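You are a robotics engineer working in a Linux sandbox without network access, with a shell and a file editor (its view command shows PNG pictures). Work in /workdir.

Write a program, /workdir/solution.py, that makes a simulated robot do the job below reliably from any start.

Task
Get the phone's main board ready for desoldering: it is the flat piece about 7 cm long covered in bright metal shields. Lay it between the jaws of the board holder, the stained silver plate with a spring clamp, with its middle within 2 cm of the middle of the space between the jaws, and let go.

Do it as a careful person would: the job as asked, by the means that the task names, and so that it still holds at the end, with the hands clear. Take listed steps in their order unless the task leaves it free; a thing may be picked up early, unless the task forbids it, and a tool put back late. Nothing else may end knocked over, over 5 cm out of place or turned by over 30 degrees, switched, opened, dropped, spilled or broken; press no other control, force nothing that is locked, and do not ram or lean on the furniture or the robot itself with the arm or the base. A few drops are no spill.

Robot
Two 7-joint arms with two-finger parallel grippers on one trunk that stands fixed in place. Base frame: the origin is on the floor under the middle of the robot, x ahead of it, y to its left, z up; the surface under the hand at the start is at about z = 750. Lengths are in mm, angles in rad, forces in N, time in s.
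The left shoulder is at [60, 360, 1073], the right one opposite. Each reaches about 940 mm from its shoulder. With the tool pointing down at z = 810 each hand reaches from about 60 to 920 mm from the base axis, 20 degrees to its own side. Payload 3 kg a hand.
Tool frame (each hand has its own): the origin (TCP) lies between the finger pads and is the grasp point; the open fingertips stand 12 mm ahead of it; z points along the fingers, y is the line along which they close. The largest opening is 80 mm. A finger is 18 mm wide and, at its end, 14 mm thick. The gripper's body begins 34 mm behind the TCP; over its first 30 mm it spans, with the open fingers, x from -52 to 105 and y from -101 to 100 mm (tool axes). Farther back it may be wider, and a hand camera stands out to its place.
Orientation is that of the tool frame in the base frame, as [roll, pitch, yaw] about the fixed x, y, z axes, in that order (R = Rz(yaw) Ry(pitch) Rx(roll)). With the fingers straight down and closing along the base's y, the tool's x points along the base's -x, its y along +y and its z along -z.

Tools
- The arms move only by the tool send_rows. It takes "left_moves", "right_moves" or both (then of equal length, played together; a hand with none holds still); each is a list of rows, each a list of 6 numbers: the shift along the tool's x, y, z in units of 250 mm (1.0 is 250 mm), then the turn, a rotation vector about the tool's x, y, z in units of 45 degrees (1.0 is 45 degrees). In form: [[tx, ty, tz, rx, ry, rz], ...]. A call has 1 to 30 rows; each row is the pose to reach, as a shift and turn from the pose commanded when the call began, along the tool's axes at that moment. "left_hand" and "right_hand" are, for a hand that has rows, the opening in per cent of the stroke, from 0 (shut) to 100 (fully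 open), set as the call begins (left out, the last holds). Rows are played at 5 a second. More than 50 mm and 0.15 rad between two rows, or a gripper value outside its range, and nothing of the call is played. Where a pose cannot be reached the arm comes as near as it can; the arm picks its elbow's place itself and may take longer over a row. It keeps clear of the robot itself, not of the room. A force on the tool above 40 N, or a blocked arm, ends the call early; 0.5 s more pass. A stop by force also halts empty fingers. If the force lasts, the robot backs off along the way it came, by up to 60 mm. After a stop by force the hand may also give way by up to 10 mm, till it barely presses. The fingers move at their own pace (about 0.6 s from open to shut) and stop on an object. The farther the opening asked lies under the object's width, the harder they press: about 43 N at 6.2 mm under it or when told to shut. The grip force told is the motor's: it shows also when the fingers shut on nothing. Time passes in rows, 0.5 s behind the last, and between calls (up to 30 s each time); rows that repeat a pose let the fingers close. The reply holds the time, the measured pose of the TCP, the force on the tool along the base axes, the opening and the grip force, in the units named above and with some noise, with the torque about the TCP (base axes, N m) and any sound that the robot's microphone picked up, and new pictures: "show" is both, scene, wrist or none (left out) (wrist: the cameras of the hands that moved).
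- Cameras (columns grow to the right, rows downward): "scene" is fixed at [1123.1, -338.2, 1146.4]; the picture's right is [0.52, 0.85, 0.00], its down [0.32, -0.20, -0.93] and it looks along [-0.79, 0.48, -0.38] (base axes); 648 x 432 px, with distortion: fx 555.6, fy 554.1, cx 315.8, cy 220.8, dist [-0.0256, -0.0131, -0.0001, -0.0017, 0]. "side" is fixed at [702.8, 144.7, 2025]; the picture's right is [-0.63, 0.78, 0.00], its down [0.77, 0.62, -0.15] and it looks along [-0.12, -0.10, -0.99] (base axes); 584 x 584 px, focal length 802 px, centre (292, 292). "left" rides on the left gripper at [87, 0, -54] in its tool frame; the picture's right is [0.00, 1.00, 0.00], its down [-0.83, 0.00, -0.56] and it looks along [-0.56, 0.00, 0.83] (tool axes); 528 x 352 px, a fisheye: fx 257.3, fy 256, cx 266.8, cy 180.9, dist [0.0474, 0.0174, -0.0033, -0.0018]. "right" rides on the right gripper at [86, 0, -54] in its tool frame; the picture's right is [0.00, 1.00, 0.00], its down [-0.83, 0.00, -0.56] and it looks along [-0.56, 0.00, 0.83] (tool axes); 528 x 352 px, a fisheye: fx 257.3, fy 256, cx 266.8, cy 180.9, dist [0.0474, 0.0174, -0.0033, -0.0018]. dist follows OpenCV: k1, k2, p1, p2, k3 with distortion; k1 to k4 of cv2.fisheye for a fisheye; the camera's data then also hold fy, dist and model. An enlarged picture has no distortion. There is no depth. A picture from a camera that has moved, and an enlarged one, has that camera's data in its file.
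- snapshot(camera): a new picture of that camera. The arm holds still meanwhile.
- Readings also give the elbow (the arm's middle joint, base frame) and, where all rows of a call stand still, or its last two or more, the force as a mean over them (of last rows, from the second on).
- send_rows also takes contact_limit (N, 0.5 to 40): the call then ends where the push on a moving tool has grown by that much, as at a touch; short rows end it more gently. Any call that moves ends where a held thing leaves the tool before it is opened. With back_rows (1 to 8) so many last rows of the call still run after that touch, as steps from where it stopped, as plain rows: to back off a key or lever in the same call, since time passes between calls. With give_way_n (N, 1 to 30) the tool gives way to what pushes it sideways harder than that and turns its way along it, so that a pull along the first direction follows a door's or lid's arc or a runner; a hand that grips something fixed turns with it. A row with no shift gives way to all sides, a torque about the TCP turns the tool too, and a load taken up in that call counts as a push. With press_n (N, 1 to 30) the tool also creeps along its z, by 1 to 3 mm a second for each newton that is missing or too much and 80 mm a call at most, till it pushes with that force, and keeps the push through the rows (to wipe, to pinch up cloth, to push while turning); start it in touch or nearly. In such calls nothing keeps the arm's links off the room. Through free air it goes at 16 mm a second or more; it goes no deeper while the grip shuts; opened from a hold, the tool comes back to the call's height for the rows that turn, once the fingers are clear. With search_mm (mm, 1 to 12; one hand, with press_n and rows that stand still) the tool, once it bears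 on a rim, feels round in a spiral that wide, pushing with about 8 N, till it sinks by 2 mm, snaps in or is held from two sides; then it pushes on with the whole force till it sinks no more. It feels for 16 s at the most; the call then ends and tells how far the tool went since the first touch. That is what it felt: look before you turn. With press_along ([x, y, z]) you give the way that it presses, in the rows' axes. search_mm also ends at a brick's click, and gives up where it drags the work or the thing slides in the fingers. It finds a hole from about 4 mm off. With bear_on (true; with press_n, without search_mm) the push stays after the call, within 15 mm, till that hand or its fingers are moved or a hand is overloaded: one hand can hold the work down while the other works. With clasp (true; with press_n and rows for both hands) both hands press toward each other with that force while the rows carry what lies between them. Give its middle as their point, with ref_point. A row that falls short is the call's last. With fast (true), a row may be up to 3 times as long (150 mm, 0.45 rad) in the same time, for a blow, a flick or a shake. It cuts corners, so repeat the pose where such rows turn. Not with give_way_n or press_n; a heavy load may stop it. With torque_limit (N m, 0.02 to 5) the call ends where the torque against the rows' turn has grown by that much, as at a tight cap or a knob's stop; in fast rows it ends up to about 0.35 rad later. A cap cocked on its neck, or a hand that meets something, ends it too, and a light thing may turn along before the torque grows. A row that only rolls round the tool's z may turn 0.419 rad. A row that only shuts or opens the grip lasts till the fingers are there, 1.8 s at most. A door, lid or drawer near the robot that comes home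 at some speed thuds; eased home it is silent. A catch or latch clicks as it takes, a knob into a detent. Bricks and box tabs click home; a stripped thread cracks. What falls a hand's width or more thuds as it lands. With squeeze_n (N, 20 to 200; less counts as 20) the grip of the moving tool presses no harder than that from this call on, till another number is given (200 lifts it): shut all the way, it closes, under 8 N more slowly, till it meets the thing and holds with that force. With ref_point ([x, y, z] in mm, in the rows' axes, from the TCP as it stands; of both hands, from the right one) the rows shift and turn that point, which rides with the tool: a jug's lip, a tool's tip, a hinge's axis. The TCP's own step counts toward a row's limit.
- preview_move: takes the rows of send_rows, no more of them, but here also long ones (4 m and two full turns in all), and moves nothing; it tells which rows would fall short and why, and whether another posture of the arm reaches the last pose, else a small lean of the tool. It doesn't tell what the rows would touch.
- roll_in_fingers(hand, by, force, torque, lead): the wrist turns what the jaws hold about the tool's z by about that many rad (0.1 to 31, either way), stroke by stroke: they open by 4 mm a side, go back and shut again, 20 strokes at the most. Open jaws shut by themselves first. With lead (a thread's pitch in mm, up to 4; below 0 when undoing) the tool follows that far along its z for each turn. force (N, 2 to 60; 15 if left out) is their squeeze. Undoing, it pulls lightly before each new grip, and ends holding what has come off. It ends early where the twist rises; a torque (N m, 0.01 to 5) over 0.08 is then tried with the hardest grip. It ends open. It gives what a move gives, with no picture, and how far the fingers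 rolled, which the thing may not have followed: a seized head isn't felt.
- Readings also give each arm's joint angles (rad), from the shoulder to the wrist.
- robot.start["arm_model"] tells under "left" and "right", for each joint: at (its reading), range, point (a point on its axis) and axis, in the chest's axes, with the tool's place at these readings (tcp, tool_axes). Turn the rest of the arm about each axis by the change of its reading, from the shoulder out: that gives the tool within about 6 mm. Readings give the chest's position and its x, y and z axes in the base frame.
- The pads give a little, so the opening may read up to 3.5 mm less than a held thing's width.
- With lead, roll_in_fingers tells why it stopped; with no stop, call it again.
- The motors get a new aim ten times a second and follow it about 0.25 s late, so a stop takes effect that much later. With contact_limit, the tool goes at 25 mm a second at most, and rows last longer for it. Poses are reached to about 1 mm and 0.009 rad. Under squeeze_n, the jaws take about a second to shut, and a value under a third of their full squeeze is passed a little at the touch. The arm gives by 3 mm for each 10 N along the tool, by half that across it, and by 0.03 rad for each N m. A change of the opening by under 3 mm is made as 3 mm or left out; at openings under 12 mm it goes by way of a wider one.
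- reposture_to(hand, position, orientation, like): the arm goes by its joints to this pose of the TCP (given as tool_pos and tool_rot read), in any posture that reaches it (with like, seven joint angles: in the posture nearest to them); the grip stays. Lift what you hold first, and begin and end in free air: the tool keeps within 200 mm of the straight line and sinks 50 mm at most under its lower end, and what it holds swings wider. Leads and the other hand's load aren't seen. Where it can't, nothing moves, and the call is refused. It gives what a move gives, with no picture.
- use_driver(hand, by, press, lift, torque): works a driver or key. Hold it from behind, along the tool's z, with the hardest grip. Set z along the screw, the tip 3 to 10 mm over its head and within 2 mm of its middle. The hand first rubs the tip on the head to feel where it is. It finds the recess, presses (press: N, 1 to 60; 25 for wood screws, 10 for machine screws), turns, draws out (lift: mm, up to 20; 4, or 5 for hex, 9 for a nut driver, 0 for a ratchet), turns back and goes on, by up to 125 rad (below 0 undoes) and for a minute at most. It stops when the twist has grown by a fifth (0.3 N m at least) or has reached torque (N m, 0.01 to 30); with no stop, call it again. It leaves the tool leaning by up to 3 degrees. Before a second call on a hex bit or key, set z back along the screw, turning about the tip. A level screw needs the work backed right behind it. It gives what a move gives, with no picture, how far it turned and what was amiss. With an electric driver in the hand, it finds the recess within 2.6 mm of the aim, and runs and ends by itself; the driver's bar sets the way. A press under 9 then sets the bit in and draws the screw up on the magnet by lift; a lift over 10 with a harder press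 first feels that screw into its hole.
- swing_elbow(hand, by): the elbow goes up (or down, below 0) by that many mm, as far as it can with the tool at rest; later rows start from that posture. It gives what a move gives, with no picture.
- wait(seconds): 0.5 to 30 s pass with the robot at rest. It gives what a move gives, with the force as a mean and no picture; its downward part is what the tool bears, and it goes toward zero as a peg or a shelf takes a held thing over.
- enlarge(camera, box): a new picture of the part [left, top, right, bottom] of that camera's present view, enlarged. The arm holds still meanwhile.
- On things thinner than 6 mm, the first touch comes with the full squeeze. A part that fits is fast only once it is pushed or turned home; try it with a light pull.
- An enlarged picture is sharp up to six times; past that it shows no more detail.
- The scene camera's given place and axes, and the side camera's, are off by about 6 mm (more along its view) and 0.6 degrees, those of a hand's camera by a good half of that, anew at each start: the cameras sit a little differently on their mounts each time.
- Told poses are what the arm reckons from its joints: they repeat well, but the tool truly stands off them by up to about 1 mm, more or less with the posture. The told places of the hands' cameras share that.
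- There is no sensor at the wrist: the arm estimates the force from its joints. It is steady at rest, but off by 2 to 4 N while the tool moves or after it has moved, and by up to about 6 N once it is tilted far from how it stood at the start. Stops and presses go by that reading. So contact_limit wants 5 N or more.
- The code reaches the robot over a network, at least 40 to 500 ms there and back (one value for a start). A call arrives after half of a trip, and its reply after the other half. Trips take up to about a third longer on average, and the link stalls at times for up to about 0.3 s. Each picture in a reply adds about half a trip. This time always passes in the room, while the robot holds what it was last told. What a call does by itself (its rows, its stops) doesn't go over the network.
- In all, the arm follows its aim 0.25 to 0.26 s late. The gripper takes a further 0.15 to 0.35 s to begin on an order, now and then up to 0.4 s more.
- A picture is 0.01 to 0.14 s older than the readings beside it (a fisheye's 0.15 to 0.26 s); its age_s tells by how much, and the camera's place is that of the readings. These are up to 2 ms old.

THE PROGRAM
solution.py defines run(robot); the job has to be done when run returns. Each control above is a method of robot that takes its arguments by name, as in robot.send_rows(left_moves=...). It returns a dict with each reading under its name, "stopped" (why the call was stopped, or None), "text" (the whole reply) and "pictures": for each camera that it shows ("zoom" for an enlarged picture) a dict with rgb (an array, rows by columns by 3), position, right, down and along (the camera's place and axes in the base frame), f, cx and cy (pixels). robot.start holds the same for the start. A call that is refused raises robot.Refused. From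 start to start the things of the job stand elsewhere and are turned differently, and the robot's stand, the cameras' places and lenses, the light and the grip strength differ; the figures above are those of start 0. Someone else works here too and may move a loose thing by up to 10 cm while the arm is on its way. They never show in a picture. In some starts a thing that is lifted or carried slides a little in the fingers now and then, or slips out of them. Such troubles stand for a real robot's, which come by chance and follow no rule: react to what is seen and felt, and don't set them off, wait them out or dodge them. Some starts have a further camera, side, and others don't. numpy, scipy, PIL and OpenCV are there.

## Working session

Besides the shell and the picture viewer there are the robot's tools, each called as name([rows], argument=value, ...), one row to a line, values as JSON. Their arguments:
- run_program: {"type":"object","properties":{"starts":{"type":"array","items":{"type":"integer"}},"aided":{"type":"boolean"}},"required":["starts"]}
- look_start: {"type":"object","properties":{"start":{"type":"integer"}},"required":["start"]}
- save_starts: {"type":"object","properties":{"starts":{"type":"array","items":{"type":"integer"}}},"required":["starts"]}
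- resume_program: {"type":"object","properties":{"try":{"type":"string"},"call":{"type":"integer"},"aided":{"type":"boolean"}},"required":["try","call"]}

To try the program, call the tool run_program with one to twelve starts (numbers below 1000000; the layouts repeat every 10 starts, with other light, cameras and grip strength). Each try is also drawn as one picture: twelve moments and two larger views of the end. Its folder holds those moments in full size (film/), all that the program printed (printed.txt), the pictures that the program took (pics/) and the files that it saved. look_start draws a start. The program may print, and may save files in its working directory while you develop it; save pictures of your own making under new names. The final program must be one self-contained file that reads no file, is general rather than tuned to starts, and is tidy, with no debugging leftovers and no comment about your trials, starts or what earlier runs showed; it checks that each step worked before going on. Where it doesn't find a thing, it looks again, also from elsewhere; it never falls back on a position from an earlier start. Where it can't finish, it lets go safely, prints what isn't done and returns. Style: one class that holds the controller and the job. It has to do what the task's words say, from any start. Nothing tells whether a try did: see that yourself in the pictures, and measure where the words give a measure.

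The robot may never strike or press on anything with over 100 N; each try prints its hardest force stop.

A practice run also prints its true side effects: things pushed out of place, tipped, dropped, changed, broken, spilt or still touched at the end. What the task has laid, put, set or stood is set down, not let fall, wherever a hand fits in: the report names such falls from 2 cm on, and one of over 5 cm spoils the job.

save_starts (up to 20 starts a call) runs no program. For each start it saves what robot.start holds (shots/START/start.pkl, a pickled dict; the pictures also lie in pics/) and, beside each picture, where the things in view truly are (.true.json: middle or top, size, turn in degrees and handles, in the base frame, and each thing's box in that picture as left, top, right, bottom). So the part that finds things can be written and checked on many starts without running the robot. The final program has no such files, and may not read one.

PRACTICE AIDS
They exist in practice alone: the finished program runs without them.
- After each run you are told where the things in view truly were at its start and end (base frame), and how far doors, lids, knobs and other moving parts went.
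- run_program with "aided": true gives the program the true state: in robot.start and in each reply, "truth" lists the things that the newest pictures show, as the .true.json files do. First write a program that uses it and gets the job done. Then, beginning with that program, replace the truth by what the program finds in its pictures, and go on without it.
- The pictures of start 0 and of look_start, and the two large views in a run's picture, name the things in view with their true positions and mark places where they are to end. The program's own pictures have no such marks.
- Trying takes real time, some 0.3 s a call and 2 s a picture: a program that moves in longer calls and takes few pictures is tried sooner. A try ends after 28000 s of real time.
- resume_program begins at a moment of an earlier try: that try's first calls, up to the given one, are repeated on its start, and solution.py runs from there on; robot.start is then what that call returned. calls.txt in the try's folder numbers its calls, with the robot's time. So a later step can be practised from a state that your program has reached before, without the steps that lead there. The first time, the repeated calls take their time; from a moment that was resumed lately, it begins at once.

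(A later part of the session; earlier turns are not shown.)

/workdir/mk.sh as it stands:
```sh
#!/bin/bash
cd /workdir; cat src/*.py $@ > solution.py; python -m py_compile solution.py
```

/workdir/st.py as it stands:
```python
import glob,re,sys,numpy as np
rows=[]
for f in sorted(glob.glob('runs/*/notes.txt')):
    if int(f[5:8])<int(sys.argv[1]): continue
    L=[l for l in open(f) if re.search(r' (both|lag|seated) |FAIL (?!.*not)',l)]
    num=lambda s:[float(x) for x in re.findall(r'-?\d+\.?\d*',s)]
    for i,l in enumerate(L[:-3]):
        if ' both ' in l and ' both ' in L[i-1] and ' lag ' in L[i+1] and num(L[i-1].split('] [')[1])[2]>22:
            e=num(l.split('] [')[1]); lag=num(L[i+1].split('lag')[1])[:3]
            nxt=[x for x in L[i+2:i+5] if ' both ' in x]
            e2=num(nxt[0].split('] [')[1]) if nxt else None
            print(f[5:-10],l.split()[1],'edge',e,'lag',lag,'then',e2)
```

run_program(starts=[50,51,52,53,54,55,56,57,58,59], aided=true)

```text
start 50: the program ran to its end; ended at 252 s after 117 calls; force stops 0; side effects: none; picture: runs/053_start50/film.png
truly, at the start (base frame, mm): phone main board middle [612.0, -195.0, 754.0], turned -90.0 degrees; holder jaws top [543.0, 265.0, 772.0], turned -64.0 degrees; focus knob middle [661.0, 374.0, 965.0], turned to -0.2 degrees (shut -300.0, open 300.0); ring light thumbscrew middle [538.0, 407.0, 971.0], turned to -0.0 degrees (shut 0.0, open 360.0); microscope head middle [562.0, 450.0, 1048.0], slid to -0.0 (shut -20.0, open 20.0); zoom knob middle [522.0, 427.0, 997.0], turned to 0.0 degrees (shut 0.0, open 270.0); ring light switch middle [630.0, 488.0, 1023.0], turned to 44.0 degrees (shut 0.0, open 44.0); steel dipping dish middle [705.0, -310.0, 764.0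], turned -90.0 degrees; glue tube cap middle [666.0, 276.0, 776.0], turned 174.0 degrees; holder jaw middle [569.0, 278.0, 771.0], slid to -3.0 (shut -3.0, open 8.0); glue tube middle [672.0, 335.0, 772.0], turned 174.0 degrees; black screwdriver middle [644.0, 284.0, 768.0], turned -174.0 degrees; solder paste jar middle [566.0, 370.0, 775.0], turned 10.0 degrees; board holder middle [560.0, 273.0, 769.0], turned -64.0 degrees; paste jar lid middle [635.0, 369.0, 764.0], turned -90.0 degrees; remover needle cap middle [706.0, 325.0, 772.0], turned 57.0 degrees
truly, at the end (base frame, mm): phone main board middle [547.0, 262.0, 773.0], turned -65.0 degrees; holder jaws top [545.0, 266.0, 772.0], turned -65.0 degrees; grey screwdriver middle [528.0, 43.0, 761.0], turned 125.0 degrees; flux syringe cap middle [529.0, 10.0, 762.0], turned 118.0 degrees; toothbrush middle [525.0, 117.0, 758.0], turned 129.0 degrees; used wick piece middle [551.0, 86.0, 753.0], turned -90.0 degrees; flux syringe middle [562.0, 28.0, 762.0], turned 118.0 degrees; earpiece speaker middle [554.0, -2.0, 754.0], turned -89.0 degrees; stencil case middle [512.0, -50.0, 754.0], turned -90.0 degrees; plastic pry pick middle [545.0, -50.0, 753.0], turned -90.0 degrees; steel spatula middle [608.0, 107.0, 755.0], turned 128.0 degrees; crumpled tissue middle [600.0, 140.0, 760.0]; charging board middle [627.0, 64.0, 754.0], turned -90.0 degrees; alcohol bottle cap middle [697.0, 62.0, 868.0], turned -138.0 degrees; flex cable middle [633.0, 39.0, 755.0], turned -90.0 degrees; phone battery middle [617.0, -30.0, 760.0], turned -91.0 degrees
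truly, parts that move: focus knob turns from -300 (shut) to 300 (open) degrees: -0.2 at the start, -0.2 to -0.2 on the way, -0.2 at the end; ring light thumbscrew turns from 0 (shut) to 360 (open) degrees: -0 at the start, -0 to -0 on the way, -0 at the end; microscope head slides from -20 (shut) to 20 (open) mm: -0 at the start, -0 to -0 on the way, -0 at the end; zoom knob turns from 0 (shut) to 270 (open) degrees: 0 at the start, 0 to 0 on the way, 0 at the end; ring light switch turns from 0 (shut) to 44 (open) degrees: 44 at the start, 44 to 44 on the way, 44 at the end; holder jaw slides from -3 (shut) to 8 (open) mm: -3 at the start, -3 to 2.9 on the way, -0 at the end; plate temperature dial turns from 0 (shut) to 270 (open) degrees: 0 at the start, 0 to 0 on the way, 0 at the end; copper wick root turns from -60 (shut) to 60 (open) degrees: 2.2 at the start, 2.2 to 2.3 on the way, 2.3 at the end
The board is clamped between the jaws of the holder.

start 51: the program ran to its end; ended at 119 s after 65 calls; force stops 0; side effects: none; picture: runs/053_start51/film.png
truly, at the start (base frame, mm): phone main board middle [588.0, -278.0, 754.0], turned -90.0 degrees; holder jaws top [543.0, 165.0, 772.0], turned -64.0 degrees; focus knob middle [661.0, 274.0, 965.0], turned to -0.2 degrees (shut -300.0, open 300.0); ring light thumbscrew middle [538.0, 307.0, 971.0], turned to -0.0 degrees (shut 0.0, open 360.0); microscope head middle [562.0, 350.0, 1048.0], slid to -0.0 (shut -20.0, open 20.0); zoom knob middle [522.0, 327.0, 997.0], turned to 0.0 degrees (shut 0.0, open 270.0); glue tube cap middle [666.0, 176.0, 776.0], turned 174.0 degrees; glue tube middle [672.0, 235.0, 772.0], turned 174.0 degrees; remover needle cap middle [706.0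, 225.0, 772.0], turned 57.0 degrees; black screwdriver middle [644.0, 185.0, 768.0], turned -174.0 degrees; glue remover bottle middle [737.0, 204.0, 772.0], turned 57.0 degrees; plastic pry pick middle [545.0, -150.0, 753.0], turned -90.0 degrees; stencil case middle [512.0, -150.0, 754.0], turned -90.0 degrees; button flex middle [705.0, 251.0, 764.0], turned -90.0 degrees; clear dust cap middle [731.0, 120.0, 771.0], turned -85.0 degrees; copper tip pack middle [746.0, 243.0, 768.0], turned -116.0 degrees
truly, at the end (base frame, mm): phone main board middle [545.0, 161.0, 773.0], turned -64.0 degrees; holder jaws top [543.0, 165.0, 772.0], turned -64.0 degrees; toothbrush middle [525.0, 17.0, 758.0], turned 129.0 degrees; used wick piece middle [551.0, -14.0, 753.0], turned -90.0 degrees; soldering iron middle [471.0, 205.0, 764.0], turned 180.0 degrees; grey screwdriver middle [528.0, -57.0, 761.0], turned 125.0 degrees; board holder middle [560.0, 173.0, 769.0], turned -64.0 degrees; crumpled tissue middle [600.0, 40.0, 760.0]; holder jaw middle [572.0, 179.0, 771.0], slid to -0.0 (shut -3.0, open 8.0); zoom knob middle [522.0, 327.0, 997.0], turned to 0.0 degrees (shut 0.0, open 270.0); flux syringe cap middle [529.0, -90.0, 762.0], turned 118.0 degrees; steel spatula middle [608.0, 7.0, 755.0], turned 128.0 degrees; flux syringe middle [562.0, -72.0, 762.0], turned 118.0 degrees; copper wick end middle [550.0, 206.0, 765.0], turned to 0.0 degrees (shut -60.0, open 60.0); copper wick middle middle [540.0, 220.0, 764.0], turned to 0.2 degrees (shut -60.0, open 60.0); soldering iron cord middle [491.0, 95.0, 687.0]
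truly, parts that move: focus knob turns from -300 (shut) to 300 (open) degrees: -0.2 at the start, -0.2 to -0.2 on the way, -0.2 at the end; ring light thumbscrew turns from 0 (shut) to 360 (open) degrees: -0 at the start, -0 to -0 on the way, -0 at the end; microscope head slides from -20 (shut) to 20 (open) mm: -0 at the start, -0 to -0 on the way, -0 at the end; zoom knob turns from 0 (shut) to 270 (open) degrees: 0 at the start, 0 to 0 on the way, 0 at the end; iron temperature dial turns from 0 (shut) to 270 (open) degrees: 180 at the start, 180 to 180 on the way, 180 at the end; tweezers arm turns from 0 (shut) to 3 (open) degrees: -0 at the start, -0 to -0 on the way, -0 at the end; holder jaw slides from -3 (shut) to 8 (open) mm: -3 at the start, -3 to 1.6 on the way, -0 at the end; copper wick end turns from -60 (shut) to 60 (open) degrees: 0 at the start, 0 to 0 on the way, 0 at the end
The board is clamped between the jaws of the holder.

start 52: the program ran to its end; ended at 194 s after 98 calls; force stops 0; side effects: none; picture: runs/053_start52/film.png
truly, at the start (base frame, mm): phone main board middle [607.0, -195.0, 754.0], turned -90.0 degrees; holder jaws top [543.0, 265.0, 772.0], turned -64.0 degrees; ring light thumbscrew middle [538.0, 407.0, 971.0], turned to -0.0 degrees (shut 0.0, open 360.0); focus knob middle [661.0, 374.0, 965.0], turned to -0.2 degrees (shut -300.0, open 300.0); zoom knob middle [522.0, 427.0, 997.0], turned to 0.0 degrees (shut 0.0, open 270.0); holder jaw middle [569.0, 278.0, 771.0], slid to -3.0 (shut -3.0, open 8.0); board holder middle [560.0, 273.0, 769.0], turned -64.0 degrees; copper wick end middle [550.0, 306.0, 765.0], turned to 0.0 degrees (shut -60.0, open 60.0); copper wick middle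 middle [540.0, 319.0, 764.0], turned to 0.2 degrees (shut -60.0, open 60.0); black screwdriver middle [644.0, 284.0, 768.0], turned -174.0 degrees; microscope head middle [562.0, 450.0, 1048.0], slid to -0.0 (shut -20.0, open 20.0); crumpled tissue middle [600.0, 140.0, 760.0]; soldering iron middle [471.0, 305.0, 764.0], turned 180.0 degrees; toothbrush middle [525.0, 117.0, 758.0], turned 129.0 degrees; glue tube cap middle [666.0, 276.0, 776.0], turned 174.0 degrees; alcohol bottle cap middle [697.0, 62.0, 868.0], turned -138.0 degrees
truly, at the end (base frame, mm): phone main board middle [545.0, 261.0, 773.0], turned -64.0 degrees; holder jaws top [543.0, 265.0, 772.0], turned -64.0 degrees; grey screwdriver middle [528.0, 43.0, 761.0], turned 125.0 degrees; flux syringe cap middle [529.0, 10.0, 762.0], turned 118.0 degrees; toothbrush middle [525.0, 117.0, 758.0], turned 129.0 degrees; used wick piece middle [551.0, 86.0, 753.0], turned -90.0 degrees; flux syringe middle [562.0, 28.0, 762.0], turned 118.0 degrees; earpiece speaker middle [554.0, -2.0, 754.0], turned -89.0 degrees; stencil case middle [512.0, -50.0, 754.0], turned -90.0 degrees; plastic pry pick middle [545.0, -50.0, 753.0], turned -90.0 degrees; steel spatula middle [608.0, 107.0, 755.0], turned 128.0 degrees; crumpled tissue middle [600.0, 140.0, 760.0]; charging board middle [627.0, 64.0, 754.0], turned -90.0 degrees; flex cable middle [633.0, 39.0, 755.0], turned -90.0 degrees; phone battery middle [617.0, -30.0, 760.0], turned -91.0 degrees; alcohol bottle cap middle [697.0, 62.0, 868.0], turned -138.0 degrees
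truly, parts that move: ring light thumbscrew turns from 0 (shut) to 360 (open) degrees: -0 at the start, -0 to -0 on the way, -0 at the end; focus knob turns from -300 (shut) to 300 (open) degrees: -0.2 at the start, -0.2 to -0.2 on the way, -0.2 at the end; zoom knob turns from 0 (shut) to 270 (open) degrees: 0 at the start, 0 to 0 on the way, 0 at the end; holder jaw slides from -3 (shut) to 8 (open) mm: -3 at the start, -3 to 1.4 on the way, -0 at the end; copper wick end turns from -60 (shut) to 60 (open) degrees: 0 at the start, 0 to 0 on the way, 0 at the end; copper wick middle turns from -60 (shut) to 60 (open) degrees: 0.2 at the start, 0.2 to 0.2 on the way, 0.2 at the end; microscope head slides from -20 (shut) to 20 (open) mm: -0 at the start, -0 to -0 on the way, -0 at the end; plate temperature dial turns from 0 (shut) to 270 (open) degrees: 0 at the start, 0 to 0 on the way, 0 at the end
The board is clamped between the jaws of the holder.

start 53: the program ran to its end; ended at 121 s after 58 calls; force stops 0; side effects: none; picture: runs/053_start53/film.png
truly, at the start (base frame, mm): phone main board middle [584.0, -218.0, 754.0], turned -90.0 degrees; holder jaws top [543.0, 215.0, 772.0], turned -64.0 degrees; focus knob middle [661.0, 324.0, 965.0], turned to -0.2 degrees (shut -300.0, open 300.0); zoom knob middle [522.0, 377.0, 997.0], turned to 0.0 degrees (shut 0.0, open 270.0); microscope head middle [562.0, 400.0, 1048.0], slid to -0.0 (shut -20.0, open 20.0); glue tube cap middle [666.0, 226.0, 776.0], turned 174.0 degrees; black screwdriver middle [644.0, 235.0, 768.0], turned -174.0 degrees; alcohol bottle cap middle [697.0, 12.0, 868.0], turned -138.0 degrees; holder jaw middle [569.0, 228.0, 771.0], slid to -3.0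 (shut -3.0, open 8.0); glue tube middle [672.0, 285.0, 772.0], turned 174.0 degrees; remover needle cap middle [706.0, 275.0, 772.0], turned 57.0 degrees; clear dust cap middle [731.0, 170.0, 771.0], turned -85.0 degrees; board holder middle [560.0, 223.0, 769.0], turned -64.0 degrees; glue remover bottle middle [737.0, 254.0, 772.0], turned 57.0 degrees; copper wick end middle [550.0, 256.0, 765.0], turned to 0.0 degrees (shut -60.0, open 60.0); iron temperature dial middle [785.0, 156.0, 787.0], turned to 180.0 degrees (shut 0.0, open 270.0)
truly, at the end (base frame, mm): phone main board middle [545.0, 211.0, 773.0], turned -64.0 degrees; holder jaws top [543.0, 215.0, 772.0], turned -64.0 degrees; toothbrush middle [525.0, 67.0, 758.0], turned 129.0 degrees; grey screwdriver middle [528.0, -7.0, 761.0], turned 125.0 degrees; used wick piece middle [551.0, 36.0, 753.0], turned -90.0 degrees; flux syringe cap middle [529.0, -40.0, 762.0], turned 118.0 degrees; flux syringe middle [562.0, -22.0, 762.0], turned 118.0 degrees; crumpled tissue middle [600.0, 90.0, 760.0]; steel spatula middle [608.0, 57.0, 755.0], turned 128.0 degrees; earpiece speaker middle [554.0, -52.0, 754.0], turned -89.0 degrees; stencil case middle [512.0, -100.0, 754.0], turned -90.0 degrees; soldering iron middle [471.0, 255.0, 764.0], turned 180.0 degrees; charging board middle [627.0, 14.0, 754.0], turned -90.0 degrees; board holder middle [560.0, 223.0, 769.0], turned -64.0 degrees; plastic pry pick middle [545.0, -100.0, 753.0], turned -90.0 degrees; green film scrap middle [637.0, 44.0, 753.0], turned -90.0 degrees
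truly, parts that move: focus knob turns from -300 (shut) to 300 (open) degrees: -0.2 at the start, -0.2 to -0.2 on the way, -0.2 at the end; zoom knob turns from 0 (shut) to 270 (open) degrees: 0 at the start, 0 to 0 on the way, 0 at the end; microscope head slides from -20 (shut) to 20 (open) mm: -0 at the start, -0 to -0 on the way, -0 at the end; holder jaw slides from -3 (shut) to 8 (open) mm: -3 at the start, -3 to 1.3 on the way, -0 at the end; copper wick end turns from -60 (shut) to 60 (open) degrees: 0 at the start, 0 to 0 on the way, 0 at the end; iron temperature dial turns from 0 (shut) to 270 (open) degrees: 180 at the start, 180 to 180 on the way, 180 at the end; tweezers arm turns from 0 (shut) to 3 (open) degrees: -0 at the start, -0 to -0 on the way, -0 at the end; copper wick middle turns from -60 (shut) to 60 (open) degrees: 0.2 at the start, 0.2 to 0.2 on the way, 0.2 at the end
The board is clamped between the jaws of the holder.

start 54: the program ran to its end; ended at 122 s after 58 calls; force stops 0; side effects: none; picture: runs/053_start54/film.png
truly, at the start (base frame, mm): phone main board middle [581.0, -258.0, 754.0], turned -90.0 degrees; holder jaws top [543.0, 215.0, 772.0], turned -64.0 degrees; focus knob middle [661.0, 324.0, 965.0], turned to -0.2 degrees (shut -300.0, open 300.0); ring light thumbscrew middle [538.0, 357.0, 971.0], turned to -0.0 degrees (shut 0.0, open 360.0); zoom knob middle [522.0, 377.0, 997.0], turned to 0.0 degrees (shut 0.0, open 270.0); microscope head middle [562.0, 400.0, 1048.0], slid to -0.0 (shut -20.0, open 20.0); ring light switch middle [630.0, 438.0, 1023.0], turned to 44.0 degrees (shut 0.0, open 44.0); plastic pry pick middle [545.0, -100.0, 753.0], turned -90.0 degrees;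 stencil case middle [512.0, -100.0, 754.0], turned -90.0 degrees; phone battery middle [617.0, -80.0, 760.0], turned -91.0 degrees; holder jaw middle [569.0, 228.0, 771.0], slid to -3.0 (shut -3.0, open 8.0); opened phone middle [629.0, -82.0, 757.0], turned -91.0 degrees; glue tube cap middle [666.0, 226.0, 776.0], turned 174.0 degrees; board holder middle [560.0, 223.0, 769.0], turned -64.0 degrees; black screwdriver middle [644.0, 234.0, 768.0], turned -174.0 degrees; marker pen middle [703.0, -128.0, 757.0], turned -1.0 degrees
truly, at the end (base frame, mm): phone main board middle [545.0, 211.0, 773.0], turned -65.0 degrees; holder jaws top [543.0, 215.0, 772.0], turned -64.0 degrees; toothbrush middle [525.0, 67.0, 758.0], turned 129.0 degrees; grey screwdriver middle [528.0, -7.0, 761.0], turned 125.0 degrees; used wick piece middle [551.0, 36.0, 753.0], turned -90.0 degrees; flux syringe cap middle [529.0, -40.0, 762.0], turned 118.0 degrees; flux syringe middle [562.0, -22.0, 762.0], turned 118.0 degrees; crumpled tissue middle [600.0, 90.0, 760.0]; steel spatula middle [608.0, 57.0, 755.0], turned 128.0 degrees; earpiece speaker middle [554.0, -52.0, 754.0], turned -89.0 degrees; stencil case middle [512.0, -100.0, 754.0], turned -90.0 degrees; zoom knob middle [522.0, 377.0, 997.0], turned to 0.0 degrees (shut 0.0, open 270.0); soldering iron middle [471.0, 255.0, 764.0], turned 180.0 degrees; charging board middle [627.0, 14.0, 754.0], turned -90.0 degrees; board holder middle [560.0, 223.0, 769.0], turned -64.0 degrees; plastic pry pick middle [545.0, -100.0, 753.0], turned -90.0 degrees
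truly, parts that move: focus knob turns from -300 (shut) to 300 (open) degrees: -0.2 at the start, -0.2 to -0.2 on the way, -0.2 at the end; ring light thumbscrew turns from 0 (shut) to 360 (open) degrees: -0 at the start, -0 to -0 on the way, -0 at the end; zoom knob turns from 0 (shut) to 270 (open) degrees: 0 at the start, 0 to 0 on the way, 0 at the end; microscope head slides from -20 (shut) to 20 (open) mm: -0 at the start, -0 to -0 on the way, -0 at the end; ring light switch turns from 0 (shut) to 44 (open) degrees: 44 at the start, 44 to 44 on the way, 44 at the end; holder jaw slides from -3 (shut) to 8 (open) mm: -3 at the start, -3 to 0.9 on the way, -0 at the end; copper wick end turns from -60 (shut) to 60 (open) degrees: 0 at the start, 0 to 0 on the way, 0 at the end; copper wick middle turns from -60 (shut) to 60 (open) degrees: 0.2 at the start, 0.2 to 0.2 on the way, 0.2 at the end
The board is clamped between the jaws of the holder.

start 55: the program ran to its end; ended at 202 s after 121 calls; force stops 0; side effects: none; picture: runs/053_start55/film.png
truly, at the start (base frame, mm): phone main board middle [543.0, -255.0, 754.0], turned -90.0 degrees; holder jaws top [493.0, 215.0, 772.0], turned -64.0 degrees; focus knob middle [611.0, 324.0, 965.0], turned to -0.2 degrees (shut -300.0, open 300.0); ring light thumbscrew middle [488.0, 357.0, 971.0], turned to -0.0 degrees (shut 0.0, open 360.0); zoom knob middle [472.0, 377.0, 997.0], turned to 0.0 degrees (shut 0.0, open 270.0); microscope head middle [512.0, 400.0, 1048.0], slid to -0.0 (shut -20.0, open 20.0); holder jaw middle [519.0, 228.0, 771.0], slid to -3.0 (shut -3.0, open 8.0); glue tube cap middle [616.0, 226.0, 776.0], turned 174.0 degrees; black screwdriver middle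 [594.0, 234.0, 768.0], turned -174.0 degrees; board holder middle [510.0, 223.0, 769.0], turned -64.0 degrees; copper wick end middle [500.0, 256.0, 765.0], turned to 0.0 degrees (shut -60.0, open 60.0); glue tube middle [622.0, 285.0, 772.0], turned 174.0 degrees; copper wick middle middle [490.0, 269.0, 764.0], turned to 0.2 degrees (shut -60.0, open 60.0); solder paste jar middle [516.0, 320.0, 775.0], turned 10.0 degrees; copper wick root middle [478.0, 281.0, 763.0], turned to 2.2 degrees (shut -60.0, open 60.0); remover needle cap middle [656.0, 275.0, 772.0], turned 57.0 degrees
truly, at the end (base frame, mm): phone main board middle [495.0, 211.0, 773.0], turned -65.0 degrees; holder jaws top [493.0, 215.0, 772.0], turned -65.0 degrees; toothbrush middle [475.0, 67.0, 758.0], turned 129.0 degrees; grey screwdriver middle [478.0, -7.0, 761.0], turned 125.0 degrees; used wick piece middle [501.0, 36.0, 753.0], turned -90.0 degrees; flux syringe middle [512.0, -22.0, 762.0], turned 118.0 degrees; flux syringe cap middle [479.0, -40.0, 762.0], turned 118.0 degrees; crumpled tissue middle [550.0, 90.0, 760.0]; steel spatula middle [558.0, 57.0, 755.0], turned 128.0 degrees; alcohol bottle cap middle [647.0, 12.0, 868.0], turned -138.0 degrees; earpiece speaker middle [504.0, -52.0, 754.0], turned -89.0 degrees; charging board middle [577.0, 14.0, 754.0], turned -90.0 degrees; green film scrap middle [587.0, 44.0, 753.0], turned -90.0 degrees; flex cable middle [583.0, -11.0, 755.0], turned -90.0 degrees; dark sim tray middle [602.0, 35.0, 756.0], turned -90.0 degrees; board holder middle [510.0, 223.0, 769.0], turned -65.0 degrees
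truly, parts that move: focus knob turns from -300 (shut) to 300 (open) degrees: -0.2 at the start, -0.2 to -0.2 on the way, -0.2 at the end; ring light thumbscrew turns from 0 (shut) to 360 (open) degrees: -0 at the start, -0 to -0 on the way, -0 at the end; zoom knob turns from 0 (shut) to 270 (open) degrees: 0 at the start, 0 to 0 on the way, 0 at the end; microscope head slides from -20 (shut) to 20 (open) mm: -0 at the start, -0 to -0 on the way, -0 at the end; holder jaw slides from -3 (shut) to 8 (open) mm: -3 at the start, -3 to 1.9 on the way, -0 at the end; copper wick end turns from -60 (shut) to 60 (open) degrees: 0 at the start, 0 to 0 on the way, 0 at the end; copper wick middle turns from -60 (shut) to 60 (open) degrees: 0.2 at the start, 0.2 to 0.2 on the way, 0.2 at the end; copper wick root turns from -60 (shut) to 60 (open) degrees: 2.2 at the start, 2.2 to 2.2 on the way, 2.2 at the end
The board is clamped between the jaws of the holder.

start 56: the program ran to its end; ended at 102 s after 60 calls; force stops 0; side effects: none; picture: runs/053_start56/film.png
truly, at the start (base frame, mm): phone main board middle [609.0, -259.0, 754.0], turned -90.0 degrees; holder jaws top [543.0, 165.0, 772.0], turned -64.0 degrees; ring light thumbscrew middle [538.0, 307.0, 971.0], turned to -0.0 degrees (shut 0.0, open 360.0); zoom knob middle [522.0, 327.0, 997.0], turned to 0.0 degrees (shut 0.0, open 270.0); focus knob middle [661.0, 274.0, 965.0], turned to -0.2 degrees (shut -300.0, open 300.0); microscope head middle [562.0, 350.0, 1048.0], slid to -0.0 (shut -20.0, open 20.0); holder jaw middle [569.0, 178.0, 771.0], slid to -3.0 (shut -3.0, open 8.0); board holder middle [560.0, 173.0, 769.0], turned -64.0 degrees; soldering iron middle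 [471.0, 205.0, 764.0], turned 180.0 degrees; copper wick end middle [550.0, 206.0, 765.0], turned to 0.0 degrees (shut -60.0, open 60.0); copper wick middle middle [540.0, 220.0, 764.0], turned to 0.2 degrees (shut -60.0, open 60.0); solder wick spool middle [511.0, 255.0, 764.0], turned -90.0 degrees; solder paste jar middle [566.0, 270.0, 775.0], turned 10.0 degrees; black screwdriver middle [644.0, 185.0, 768.0], turned -174.0 degrees; glue tube cap middle [666.0, 176.0, 776.0], turned 174.0 degrees; paste jar lid middle [635.0, 269.0, 764.0], turned -90.0 degrees
truly, at the end (base frame, mm): phone main board middle [546.0, 161.0, 773.0], turned -64.0 degrees; holder jaws top [544.0, 166.0, 772.0], turned -64.0 degrees; toothbrush middle [525.0, 17.0, 758.0], turned 129.0 degrees; soldering iron middle [471.0, 205.0, 764.0], turned 180.0 degrees; used wick piece middle [551.0, -14.0, 753.0], turned -90.0 degrees; grey screwdriver middle [528.0, -57.0, 761.0], turned 125.0 degrees; board holder middle [561.0, 174.0, 769.0], turned -64.0 degrees; crumpled tissue middle [600.0, 40.0, 760.0]; holder jaw middle [572.0, 179.0, 771.0], slid to -0.0 (shut -3.0, open 8.0); zoom knob middle [522.0, 327.0, 997.0], turned to 0.0 degrees (shut 0.0, open 270.0); steel spatula middle [608.0, 7.0, 755.0], turned 128.0 degrees; flux syringe cap middle [529.0, -90.0, 762.0], turned 118.0 degrees; flux syringe middle [562.0, -72.0, 762.0], turned 118.0 degrees; copper wick end middle [550.0, 206.0, 765.0], turned to 0.0 degrees (shut -60.0, open 60.0); copper wick middle middle [540.0, 220.0, 764.0], turned to 0.2 degrees (shut -60.0, open 60.0); soldering iron cord middle [491.0, 95.0, 687.0]
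truly, parts that move: ring light thumbscrew turns from 0 (shut) to 360 (open) degrees: -0 at the start, -0 to -0 on the way, -0 at the end; zoom knob turns from 0 (shut) to 270 (open) degrees: 0 at the start, 0 to 0 on the way, 0 at the end; focus knob turns from -300 (shut) to 300 (open) degrees: -0.2 at the start, -0.2 to -0.2 on the way, -0.2 at the end; microscope head slides from -20 (shut) to 20 (open) mm: -0 at the start, -0 to -0 on the way, -0 at the end; holder jaw slides from -3 (shut) to 8 (open) mm: -3 at the start, -3 to 2.4 on the way, -0 at the end; copper wick end turns from -60 (shut) to 60 (open) degrees: 0 at the start, 0 to 0 on the way, 0 at the end; copper wick middle turns from -60 (shut) to 60 (open) degrees: 0.2 at the start, 0.2 to 0.2 on the way, 0.2 at the end; tweezers arm turns from 0 (shut) to 3 (open) degrees: -0 at the start, -0 to -0 on the way, -0 at the end
The board is clamped between the jaws of the holder.

start 57: the program ran to its end; ended at 190 s after 111 calls; force stops 0; side effects: none; picture: runs/053_start57/film.png
truly, at the start (base frame, mm): phone main board middle [617.0, -266.0, 754.0], turned -90.0 degrees; holder jaws top [543.0, 215.0, 772.0], turned -64.0 degrees; focus knob middle [661.0, 324.0, 965.0], turned to -0.2 degrees (shut -300.0, open 300.0); glue tube cap middle [666.0, 226.0, 776.0], turned 174.0 degrees; alcohol bottle cap middle [697.0, 12.0, 868.0], turned -138.0 degrees; black screwdriver middle [644.0, 234.0, 768.0], turned -174.0 degrees; clear dust cap middle [731.0, 169.0, 771.0], turned -85.0 degrees; holder jaw middle [569.0, 228.0, 771.0], slid to -3.0 (shut -3.0, open 8.0); charging socket middle [667.0, 117.0, 754.0], turned -90.0 degrees; steel pry card middle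 [696.0, 135.0, 753.0], turned -89.0 degrees; ring light thumbscrew middle [538.0, 357.0, 971.0], turned to -0.0 degrees (shut 0.0, open 360.0); remover needle cap middle [706.0, 275.0, 772.0], turned 57.0 degrees; iron temperature dial middle [785.0, 156.0, 787.0], turned to 180.0 degrees (shut 0.0, open 270.0); glue tube middle [672.0, 285.0, 772.0], turned 174.0 degrees; glue remover bottle middle [737.0, 254.0, 772.0], turned 57.0 degrees; board holder middle [560.0, 223.0, 769.0], turned -64.0 degrees
truly, at the end (base frame, mm): phone main board middle [546.0, 212.0, 773.0], turned -65.0 degrees; holder jaws top [544.0, 216.0, 772.0], turned -64.0 degrees; toothbrush middle [525.0, 67.0, 758.0], turned 129.0 degrees; grey screwdriver middle [528.0, -7.0, 761.0], turned 125.0 degrees; used wick piece middle [551.0, 36.0, 753.0], turned -90.0 degrees; flux syringe cap middle [529.0, -40.0, 762.0], turned 118.0 degrees; flux syringe middle [562.0, -22.0, 762.0], turned 118.0 degrees; crumpled tissue middle [600.0, 90.0, 760.0]; steel spatula middle [608.0, 57.0, 755.0], turned 128.0 degrees; earpiece speaker middle [554.0, -52.0, 754.0], turned -89.0 degrees; stencil case middle [512.0, -100.0, 754.0], turned -90.0 degrees; zoom knob middle [522.0, 377.0, 997.0], turned to 0.0 degrees (shut 0.0, open 270.0); soldering iron middle [471.0, 255.0, 764.0], turned 180.0 degrees; charging board middle [627.0, 14.0, 754.0], turned -90.0 degrees; board holder middle [561.0, 224.0, 769.0], turned -64.0 degrees; plastic pry pick middle [545.0, -100.0, 753.0], turned -90.0 degrees
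truly, parts that move: focus knob turns from -300 (shut) to 300 (open) degrees: -0.2 at the start, -0.2 to -0.2 on the way, -0.2 at the end; holder jaw slides from -3 (shut) to 8 (open) mm: -3 at the start, -3 to 2.7 on the way, -0 at the end; ring light thumbscrew turns from 0 (shut) to 360 (open) degrees: -0 at the start, -0 to -0 on the way, -0 at the end; iron temperature dial turns from 0 (shut) to 270 (open) degrees: 180 at the start, 180 to 180 on the way, 180 at the end; zoom knob turns from 0 (shut) to 270 (open) degrees: 0 at the start, 0 to 0 on the way, 0 at the end; microscope head slides from -20 (shut) to 20 (open) mm: -0 at the start, -0 to -0 on the way, -0 at the end; tweezers arm turns from 0 (shut) to 3 (open) degrees: -0 at the start, -0 to -0 on the way, -0 at the end; copper wick end turns from -60 (shut) to 60 (open) degrees: 0 at the start, 0 to 0 on the way, 0 at the end
The board is clamped between the jaws of the holder.

start 58: the program ran to its end; ended at 174 s after 101 calls; force stops 0; side effects: none; picture: runs/053_start58/film.png
truly, at the start (base frame, mm): phone main board middle [616.0, -245.0, 754.0], turned -90.0 degrees; holder jaws top [543.0, 215.0, 772.0], turned -64.0 degrees; focus knob middle [661.0, 324.0, 965.0], turned to -0.2 degrees (shut -300.0, open 300.0); zoom knob middle [522.0, 377.0, 997.0], turned to 0.0 degrees (shut 0.0, open 270.0); glue tube cap middle [666.0, 226.0, 776.0], turned 174.0 degrees; microscope head middle [562.0, 400.0, 1048.0], slid to -0.0 (shut -20.0, open 20.0); black screwdriver middle [644.0, 234.0, 768.0], turned -174.0 degrees; remover needle cap middle [706.0, 275.0, 772.0], turned 57.0 degrees; glue tube middle [672.0, 285.0, 772.0], turned 174.0 degrees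; clear dust cap middle [731.0, 169.0, 771.0], turned -85.0 degrees; alcohol bottle cap middle [697.0, 12.0, 868.0], turned -138.0 degrees; glue remover bottle middle [737.0, 254.0, 772.0], turned 57.0 degrees; holder jaw middle [569.0, 228.0, 771.0], slid to -3.0 (shut -3.0, open 8.0); iron temperature dial middle [785.0, 156.0, 787.0], turned to 180.0 degrees (shut 0.0, open 270.0); dispensing nozzle middle [750.0, 202.0, 762.0], turned -178.0 degrees; button flex middle [705.0, 301.0, 764.0], turned -90.0 degrees
truly, at the end (base frame, mm): phone main board middle [546.0, 211.0, 773.0], turned -65.0 degrees; holder jaws top [544.0, 215.0, 772.0], turned -64.0 degrees; toothbrush middle [525.0, 67.0, 758.0], turned 129.0 degrees; grey screwdriver middle [528.0, -7.0, 761.0], turned 125.0 degrees; used wick piece middle [551.0, 36.0, 753.0], turned -90.0 degrees; flux syringe cap middle [529.0, -40.0, 762.0], turned 118.0 degrees; flux syringe middle [562.0, -22.0, 762.0], turned 118.0 degrees; crumpled tissue middle [600.0, 90.0, 760.0]; steel spatula middle [608.0, 57.0, 755.0], turned 128.0 degrees; earpiece speaker middle [554.0, -52.0, 754.0], turned -89.0 degrees; stencil case middle [512.0, -100.0, 754.0], turned -90.0 degrees; soldering iron middle [471.0, 255.0, 764.0], turned 180.0 degrees; charging board middle [627.0, 14.0, 754.0], turned -90.0 degrees; board holder middle [561.0, 223.0, 769.0], turned -64.0 degrees; plastic pry pick middle [545.0, -100.0, 753.0], turned -90.0 degrees; green film scrap middle [637.0, 44.0, 753.0], turned -90.0 degrees
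truly, parts that move: focus knob turns from -300 (shut) to 300 (open) degrees: -0.2 at the start, -0.2 to -0.2 on the way, -0.2 at the end; zoom knob turns from 0 (shut) to 270 (open) degrees: 0 at the start, 0 to 0 on the way, 0 at the end; microscope head slides from -20 (shut) to 20 (open) mm: -0 at the start, -0 to -0 on the way, -0 at the end; holder jaw slides from -3 (shut) to 8 (open) mm: -3 at the start, -3 to 2.9 on the way, -0 at the end; iron temperature dial turns from 0 (shut) to 270 (open) degrees: 180 at the start, 180 to 180 on the way, 180 at the end; soldering station switch turns from 0 (shut) to 44 (open) degrees: -0 at the start, -0 to -0 on the way, -0 at the end; tweezers arm turns from 0 (shut) to 3 (open) degrees: -0 at the start, -0 to -0 on the way, -0 at the end; copper wick end turns from -60 (shut) to 60 (open) degrees: 0 at the start, 0 to 0 on the way, 0 at the end
The board is clamped between the jaws of the holder.

start 59: the program ran to its end; ended at 153 s after 78 calls; force stops 0; side effects: none; picture: runs/053_start59/film.png
truly, at the start (base frame, mm): phone main board middle [587.0, -168.0, 754.0], turned -90.0 degrees; holder jaws top [543.0, 265.0, 772.0], turned -64.0 degrees; soldering iron middle [471.0, 305.0, 764.0], turned 180.0 degrees; solder wick spool middle [511.0, 355.0, 764.0], turned -90.0 degrees; copper wick middle middle [540.0, 319.0, 764.0], turned to 0.2 degrees (shut -60.0, open 60.0); board holder middle [560.0, 273.0, 769.0], turned -64.0 degrees; copper wick end middle [550.0, 306.0, 765.0], turned to 0.0 degrees (shut -60.0, open 60.0); holder jaw middle [569.0, 278.0, 771.0], slid to -3.0 (shut -3.0, open 8.0); microscope head middle [562.0, 450.0, 1048.0], slid to -0.0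 (shut -20.0, open 20.0); toothbrush middle [525.0, 117.0, 758.0], turned 129.0 degrees; solder paste jar middle [566.0, 370.0, 775.0], turned 10.0 degrees; focus knob middle [661.0, 374.0, 965.0], turned to -0.2 degrees (shut -300.0, open 300.0); soldering iron cord middle [491.0, 195.0, 687.0]; alcohol bottle cap middle [697.0, 62.0, 868.0], turned -138.0 degrees; crumpled tissue middle [600.0, 140.0, 760.0]; used wick piece middle [551.0, 86.0, 753.0], turned -90.0 degrees
truly, at the end (base frame, mm): phone main board middle [545.0, 262.0, 773.0], turned -64.0 degrees; holder jaws top [543.0, 265.0, 772.0], turned -64.0 degrees; grey screwdriver middle [528.0, 43.0, 761.0], turned 125.0 degrees; flux syringe cap middle [529.0, 10.0, 762.0], turned 118.0 degrees; toothbrush middle [525.0, 117.0, 758.0], turned 129.0 degrees; used wick piece middle [551.0, 86.0, 753.0], turned -90.0 degrees; flux syringe middle [562.0, 28.0, 762.0], turned 118.0 degrees; earpiece speaker middle [554.0, -2.0, 754.0], turned -89.0 degrees; stencil case middle [512.0, -50.0, 754.0], turned -90.0 degrees; plastic pry pick middle [545.0, -50.0, 753.0], turned -90.0 degrees; steel spatula middle [608.0, 107.0, 755.0], turned 128.0 degrees; crumpled tissue middle [600.0, 140.0, 760.0]; charging board middle [627.0, 64.0, 754.0], turned -90.0 degrees; flex cable middle [633.0, 39.0, 755.0], turned -90.0 degrees; alcohol bottle cap middle [697.0, 62.0, 868.0], turned -138.0 degrees; phone battery middle [617.0, -30.0, 760.0], turned -91.0 degrees
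truly, parts that move: copper wick middle turns from -60 (shut) to 60 (open) degrees: 0.2 at the start, 0.2 to 0.2 on the way, 0.2 at the end; copper wick end turns from -60 (shut) to 60 (open) degrees: 0 at the start, 0 to 0 on the way, 0 at the end; holder jaw slides from -3 (shut) to 8 (open) mm: -3 at the start, -3 to 1.6 on the way, -0.1 at the end; microscope head slides from -20 (shut) to 20 (open) mm: -0 at the start, -0 to -0 on the way, -0 at the end; focus knob turns from -300 (shut) to 300 (open) degrees: -0.2 at the start, -0.2 to -0.2 on the way, -0.2 at the end; plate temperature dial turns from 0 (shut) to 270 (open) degrees: 0 at the start, 0 to 0 on the way, 0 at the end; ring light thumbscrew turns from 0 (shut) to 360 (open) degrees: -0 at the start, -0 to -0 on the way, -0 at the end; copper wick root turns from -60 (shut) to 60 (open) degrees: 2.2 at the start, 2.2 to 2.3 on the way, 2.3 at the end
The board is clamped between the jaws of the holder.
```

```bash
cd /workdir; python st.py 53; for r in runs/053*; do echo "== $r $(tail -1 $r/calls.txt)"; grep -E "FAIL|left the tool|its limit|seated" $r/notes.txt | grep -v "not deeper" | sed -E 's/ B\[.*//' | cut -c1-100; done
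```

```text
053_start50 l edge [23.9, -4.6, 14.8] lag [1.5, -0.4, -0.6] then [28.7, -4.0, 7.4]
053_start51 r edge [22.4, -4.7, 17.0] lag [-0.2, -0.6, 1.7] then [29.0, -4.5, 7.6]
053_start52 l edge [20.7, -3.7, 15.8] lag [-1.3, -0.6, 0.8] then [28.2, -4.1, 7.5]
053_start54 r edge [20.3, -3.3, 15.5] lag [-1.7, 0.7, -0.5] then [29.4, -4.0, 7.4]
053_start55 r edge [20.6, -3.4, 14.4] lag [-1.6, 0.7, -1.4] then [28.7, -4.3, 7.4]
053_start56 r edge [23.9, -5.6, 15.2] lag [1.6, -1.2, 0.9] then [28.0, -4.5, 7.4]
053_start57 r edge [23.9, -3.7, 14.6] lag [1.8, -0.1, -0.3] then [27.7, -4.6, 7.7]
053_start58 r edge [23.7, -4.5, 14.5] lag [0.4, -0.4, -0.5] then [29.7, -4.3, 7.5]
053_start59 l edge [21.1, -3.3, 14.5] lag [-1.7, 0.4, -0.5] then [28.9, -4.3, 7.6]
== runs/053_start50 117 252.1 s send_rows
55.7 r FAIL-not lift True [-3.2 0.3 -13.2 y1.0 p0.1 r0.5] 
147.8 l STOP stopped in row 4 (left hand): the held thing left the tool; the commanded pose is now t
147.8 l FAIL attempt stopped in row 4 (left hand): the held thing left the tool;  
209.1 l FAIL-not lift True [1.5 -0.1 -8.9 y1.3 p-2.7 r-0.2] 
247.1 l seated [-0.2 -4.7 8.0 y-0.1 p0.1 r-0.1] 
== runs/053_start51 65 119.1 s send_rows
86.8 r FAIL-not lift True [-4.0 0.0 -9.3 y0.4 p3.7 r1.8] 
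115.3 r seated [-0.3 -4.5 7.9 y0.2 p0.2 r0.0] 
== runs/053_start52 98 194.3 s send_rows
15.4 r FAIL attempt the board has moved 
57.1 r FAIL-not lift True [-2.4 -0.4 -12.8 y0.7 p0.2 r-0.3] 
152.3 l FAIL-not lift True [-3.8 -0.1 -8.9 y0.5 p1.3 r2.2] 
189.6 l seated [0.1 -4.5 7.5 y0.1 p0.2 r-0.1] 
== runs/053_start53 58 121.2 s send_rows
81.1 r FAIL-not lift True [-2.2 -0.8 -8.8 y1.5 p-2.6 r-0.1] 
116.3 r seated [-0.2 -4.4 7.8 y0.1 p0.2 r0.3] 
== runs/053_start54 58 121.5 s send_rows
81.1 r FAIL-not lift True [-4.1 0.5 -9.5 y1.1 p-1.9 r-0.2] 
116.7 r seated [-0.1 -4.2 7.8 y-0.0 p0.2 r-0.1] 
== runs/053_start55 121 201.5 s send_rows
48.5 r FAIL-not lift True [-2.2 -9.0 -13.9 y-0.2 p0.4 r-0.3] 
52.5 r STOP stopped in row 13 (right hand): the held thing left the tool; the commanded pose is now 
52.5 r FAIL attempt stopped in row 13 (right hand): the held thing left the tool 
78.4 r FAIL attempt a finger has come down on something 
102.7 r FAIL-not lift False [-23.2 -8.9 -16.2 y0.3 p-6.0 r3.5] 
167.2 r FAIL-not lift True [-1.8 0.7 -8.9 y1.5 p-2.6 r-0.1] 
197.9 r seated [-0.0 -3.9 7.6 y-0.0 p0.1 r-0.5] 
== runs/053_start56 60 101.7 s send_rows
65.9 r FAIL-not lift True [-2.3 1.1 -9.4 y2.1 p-1.1 r0.1] 
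98.4 r seated [0.0 -5.5 7.6 y0.1 p0.2 r0.1] 
== runs/053_start57 111 189.9 s send_rows
45.6 r STOP stopped in row 9 (right hand): the held thing left the tool; the commanded pose is now t
45.6 r FAIL attempt stopped in row 9 (right hand): the held thing left the tool; 
79.5 r STOP stopped in row 6 (right hand): the held thing left the tool; the commanded pose is now t
79.5 r FAIL attempt stopped in row 6 (right hand): the held thing left the tool; 
151.9 r FAIL-not lift True [2.0 -0.4 -8.5 y1.0 p-1.6 r0.9] 
186.4 r seated [0.1 -4.3 7.5 y-0.2 p0.1 r0.3] 
== runs/053_start58 101 174.2 s send_rows
46.9 r STOP stopped in row 7 (right hand): the held thing left the tool; the commanded pose is now t
46.9 r FAIL attempt stopped in row 7 (right hand): the held thing left the tool; 
75.0 r STOP stopped in row 2 (right hand): the held thing left the tool; the commanded pose is now t
82.2 r FAIL attempt the board has left the hand 
142.8 r FAIL-not lift True [-2.2 -0.0 -9.0 y1.8 p-4.9 r-0.2] 
170.6 r seated [-0.3 -4.6 7.9 y0.1 p-0.0 r-0.3] 
== runs/053_start59 78 152.6 s send_rows
37.7 l FAIL attempt the board has moved 
112.3 l FAIL-not lift True [-4.9 0.8 -9.8 y1.2 p-1.3 r0.4] 
148.2 l seated [-0.1 -3.6 7.8 y0.2 p0.3 r-0.2] 
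```

```bash
cd /workdir; ./mk.sh; diff final_v1.py solution.py; awk 'length>120' solution.py; python -m pyflakes solution.py 2>&1 | head; grep -nE "open\(|pickle|truth|note\(" solution.py
```

```text
347c347,350
<     """Searches within span mm of a guess, and anywhere for the marks, then fits; returns the quality and the pose."""
---
>     """Searches within span mm of a guess, then fits; returns the quality and the pose.
> 
>     With marks, a doubtful fit is tried again from wherever they show, and from other heights and slopes.
>     """
351,354c354,362
<     fits = [fit(model, picture, start, widest, slack_z, slack_tilt)
<             for start, widest in ((pose, 4), (pose, 2), (guess, 2))]
<     if marks is not None and max(quality for quality, _ in fits) < 0.75:
<         fits += [fit(model, picture, pose, 3, 6, 0.2) for pose in recognise(model, marks, picture)]
---
>     quality, pose = max((fit(model, picture, start, widest, slack_z, slack_tilt)
>                          for start, widest in ((pose, 4), (pose, 2), (guess, 2))), key=lambda f: f[0])
>     fits = [(quality, pose)]
>     if marks is not None and quality < 0.75:
>         fits += [fit(model, picture, start, 3, 6, 0.2) for start in recognise(model, marks, picture)]
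>     if marks is not None and 0.3 < max(f[0] for f in fits) < 0.6:
>         ray = (picture["position"] - pose[:3, 3]) / np.linalg.norm(picture["position"] - pose[:3, 3])
>         fits += [fit(model, picture, shifted(pose, nearer * ray) @ pose_of(pitch=slope), 4, 6, 0.1)
>                  for nearer in (-4, 0, 4) for slope in (-0.15, 0.15)]
381a390
> LEAN = 0.27              # of the hand on the mat: so far back, its camera still clears the bench
415a425
>         self.sag = 0             # how far the hand stays under its aim at the holder
635c645,646
<         quality, pose = locate(self.side, picture or self.close_up(guess, 48), guess, 10, 2, 0.1)
---
>         marks = self.marks if self.side is BOARD else None
>         quality, pose = locate(self.side, picture or self.close_up(guess, 48), guess, 10, 2, 0.1, marks)
800a812
>         If it is left aslope there, its lower end is pressed level.
808c820,825
<         for _ in range(3):
---
> 
>         def rock(*stages):
>             self.move(*(tips @ pose_of(z=height, pitch=lean) @ pose_of(z=TIP) for height, lean in stages), step=6)
> 
>         give = 4.5  # of the arm, before the board swivels between the fingers
>         for _ in range(6):
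810,811c827,847
<             self.move(*(tips @ pose_of(z=height, pitch=lean) @ pose_of(z=TIP)
<                         for height, lean in ((7, 0), (6, 0.8), (7, 0.2), (2, -0.27), (7, 0))), step=6)
---
>             depth, slope = self.grip[2, 3] + TIP, self.grip[2, 0] * self.grip[0, 0]
>             if depth < 2.5:
>                 rock((7, 0), (6, 0.8), (7, 0.2), (2, -LEAN), (7, 0))
>             elif abs(slope) > 0.09:
>                 lean = -LEAN * np.sign(slope)
>                 level = (HALF_LENGTH + np.sign(lean) * self.grip[0, 3]) * np.sin(LEAN) - depth
>                 rock((9, lean), (level - give, lean))
>                 rock((9, lean), (7, 0))
>                 give += 1
>             else:
>                 return
>             self.see_grip()
> 
>     def unhook(self):
>         """Frees the held board from a groove that an end of it lies in, so that the holder is not lifted with it."""
>         x, y, z = min(self.ends(), key=lambda end: abs(end[2] - LEDGE))
>         if 24 < abs(x) < 39 and abs(y) < 25 and abs(z - LEDGE) < 3:
>             other_end = self.holder @ pose_of(-x, 0, LEDGE)
>             hand = between(other_end, self.aim[self.hand])
>             self.move(*(other_end @ pose_of(-3.5 * np.sign(x), 0, PRESS, pitch=-slant * np.sign(x)) @ hand
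>                         for slant in (0, SLANT)), step=1.5)
879a916,919
>     def ends(self):
>         """Where the board's lower edges meet the jaws, in the holder's axes."""
>         return apply(between(self.holder, self.board), [(-HALF_LENGTH, 6, 0), (HALF_LENGTH, 6, 0)])
> 
894c934
<         board = pose_of(x, side, LEDGE + height, pitch=slant) @ pose_of(-HALF_LENGTH, yaw=turn)
---
>         board = pose_of(x, side, LEDGE + height + self.sag, pitch=slant) @ pose_of(-HALF_LENGTH, yaw=turn)
901,905c941,952
<         self.move(self.seating(22, 16, SLANT), self.seating(22, 7, SLANT), step=4)
<         self.check_both()
<         self.move(self.seating(22, 2.2, SLANT), step=1.5)
<         self.nudge(self.seating(28.5, 2.2, SLANT))
<         self.move(shifted(self.aim[self.hand], (0, 0, PRESS - 2.2)), step=1.5)
---
>         self.move(self.seating(22, 16, SLANT), step=4)
>         for _ in range(3):
>             self.move(self.seating(22, 7, SLANT), step=4)
>             self.check_both()
>             self.sag = (self.aim[self.hand] - self.measured())[2, 3]
>             self.move(self.seating(22, 2.2, SLANT), step=1.5)
>             self.nudge(self.seating(28.5, 2.2, SLANT))
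>             self.move(shifted(self.aim[self.hand], (0, 0, PRESS - 2.2)), step=1.5)
>             self.check_both()
>             if self.engaged():
>                 return
>         raise RuntimeError("the board's edge does not go into the sprung jaw")
935,936c982
<         ends = apply(board, [(-HALF_LENGTH, 6, 0), (HALF_LENGTH, 6, 0)])
<         return abs(board[0, 3]) < 1 and abs(board[1, 3]) < 15 and np.abs(ends[:, 2] - LEDGE).max() < 1
---
>         return abs(board[0, 3]) < 1 and abs(board[1, 3]) < 15 and np.abs(self.ends()[:, 2] - LEDGE).max() < 1
960a1007
>             self.unhook()
python3.13: No module named pyflakes
```

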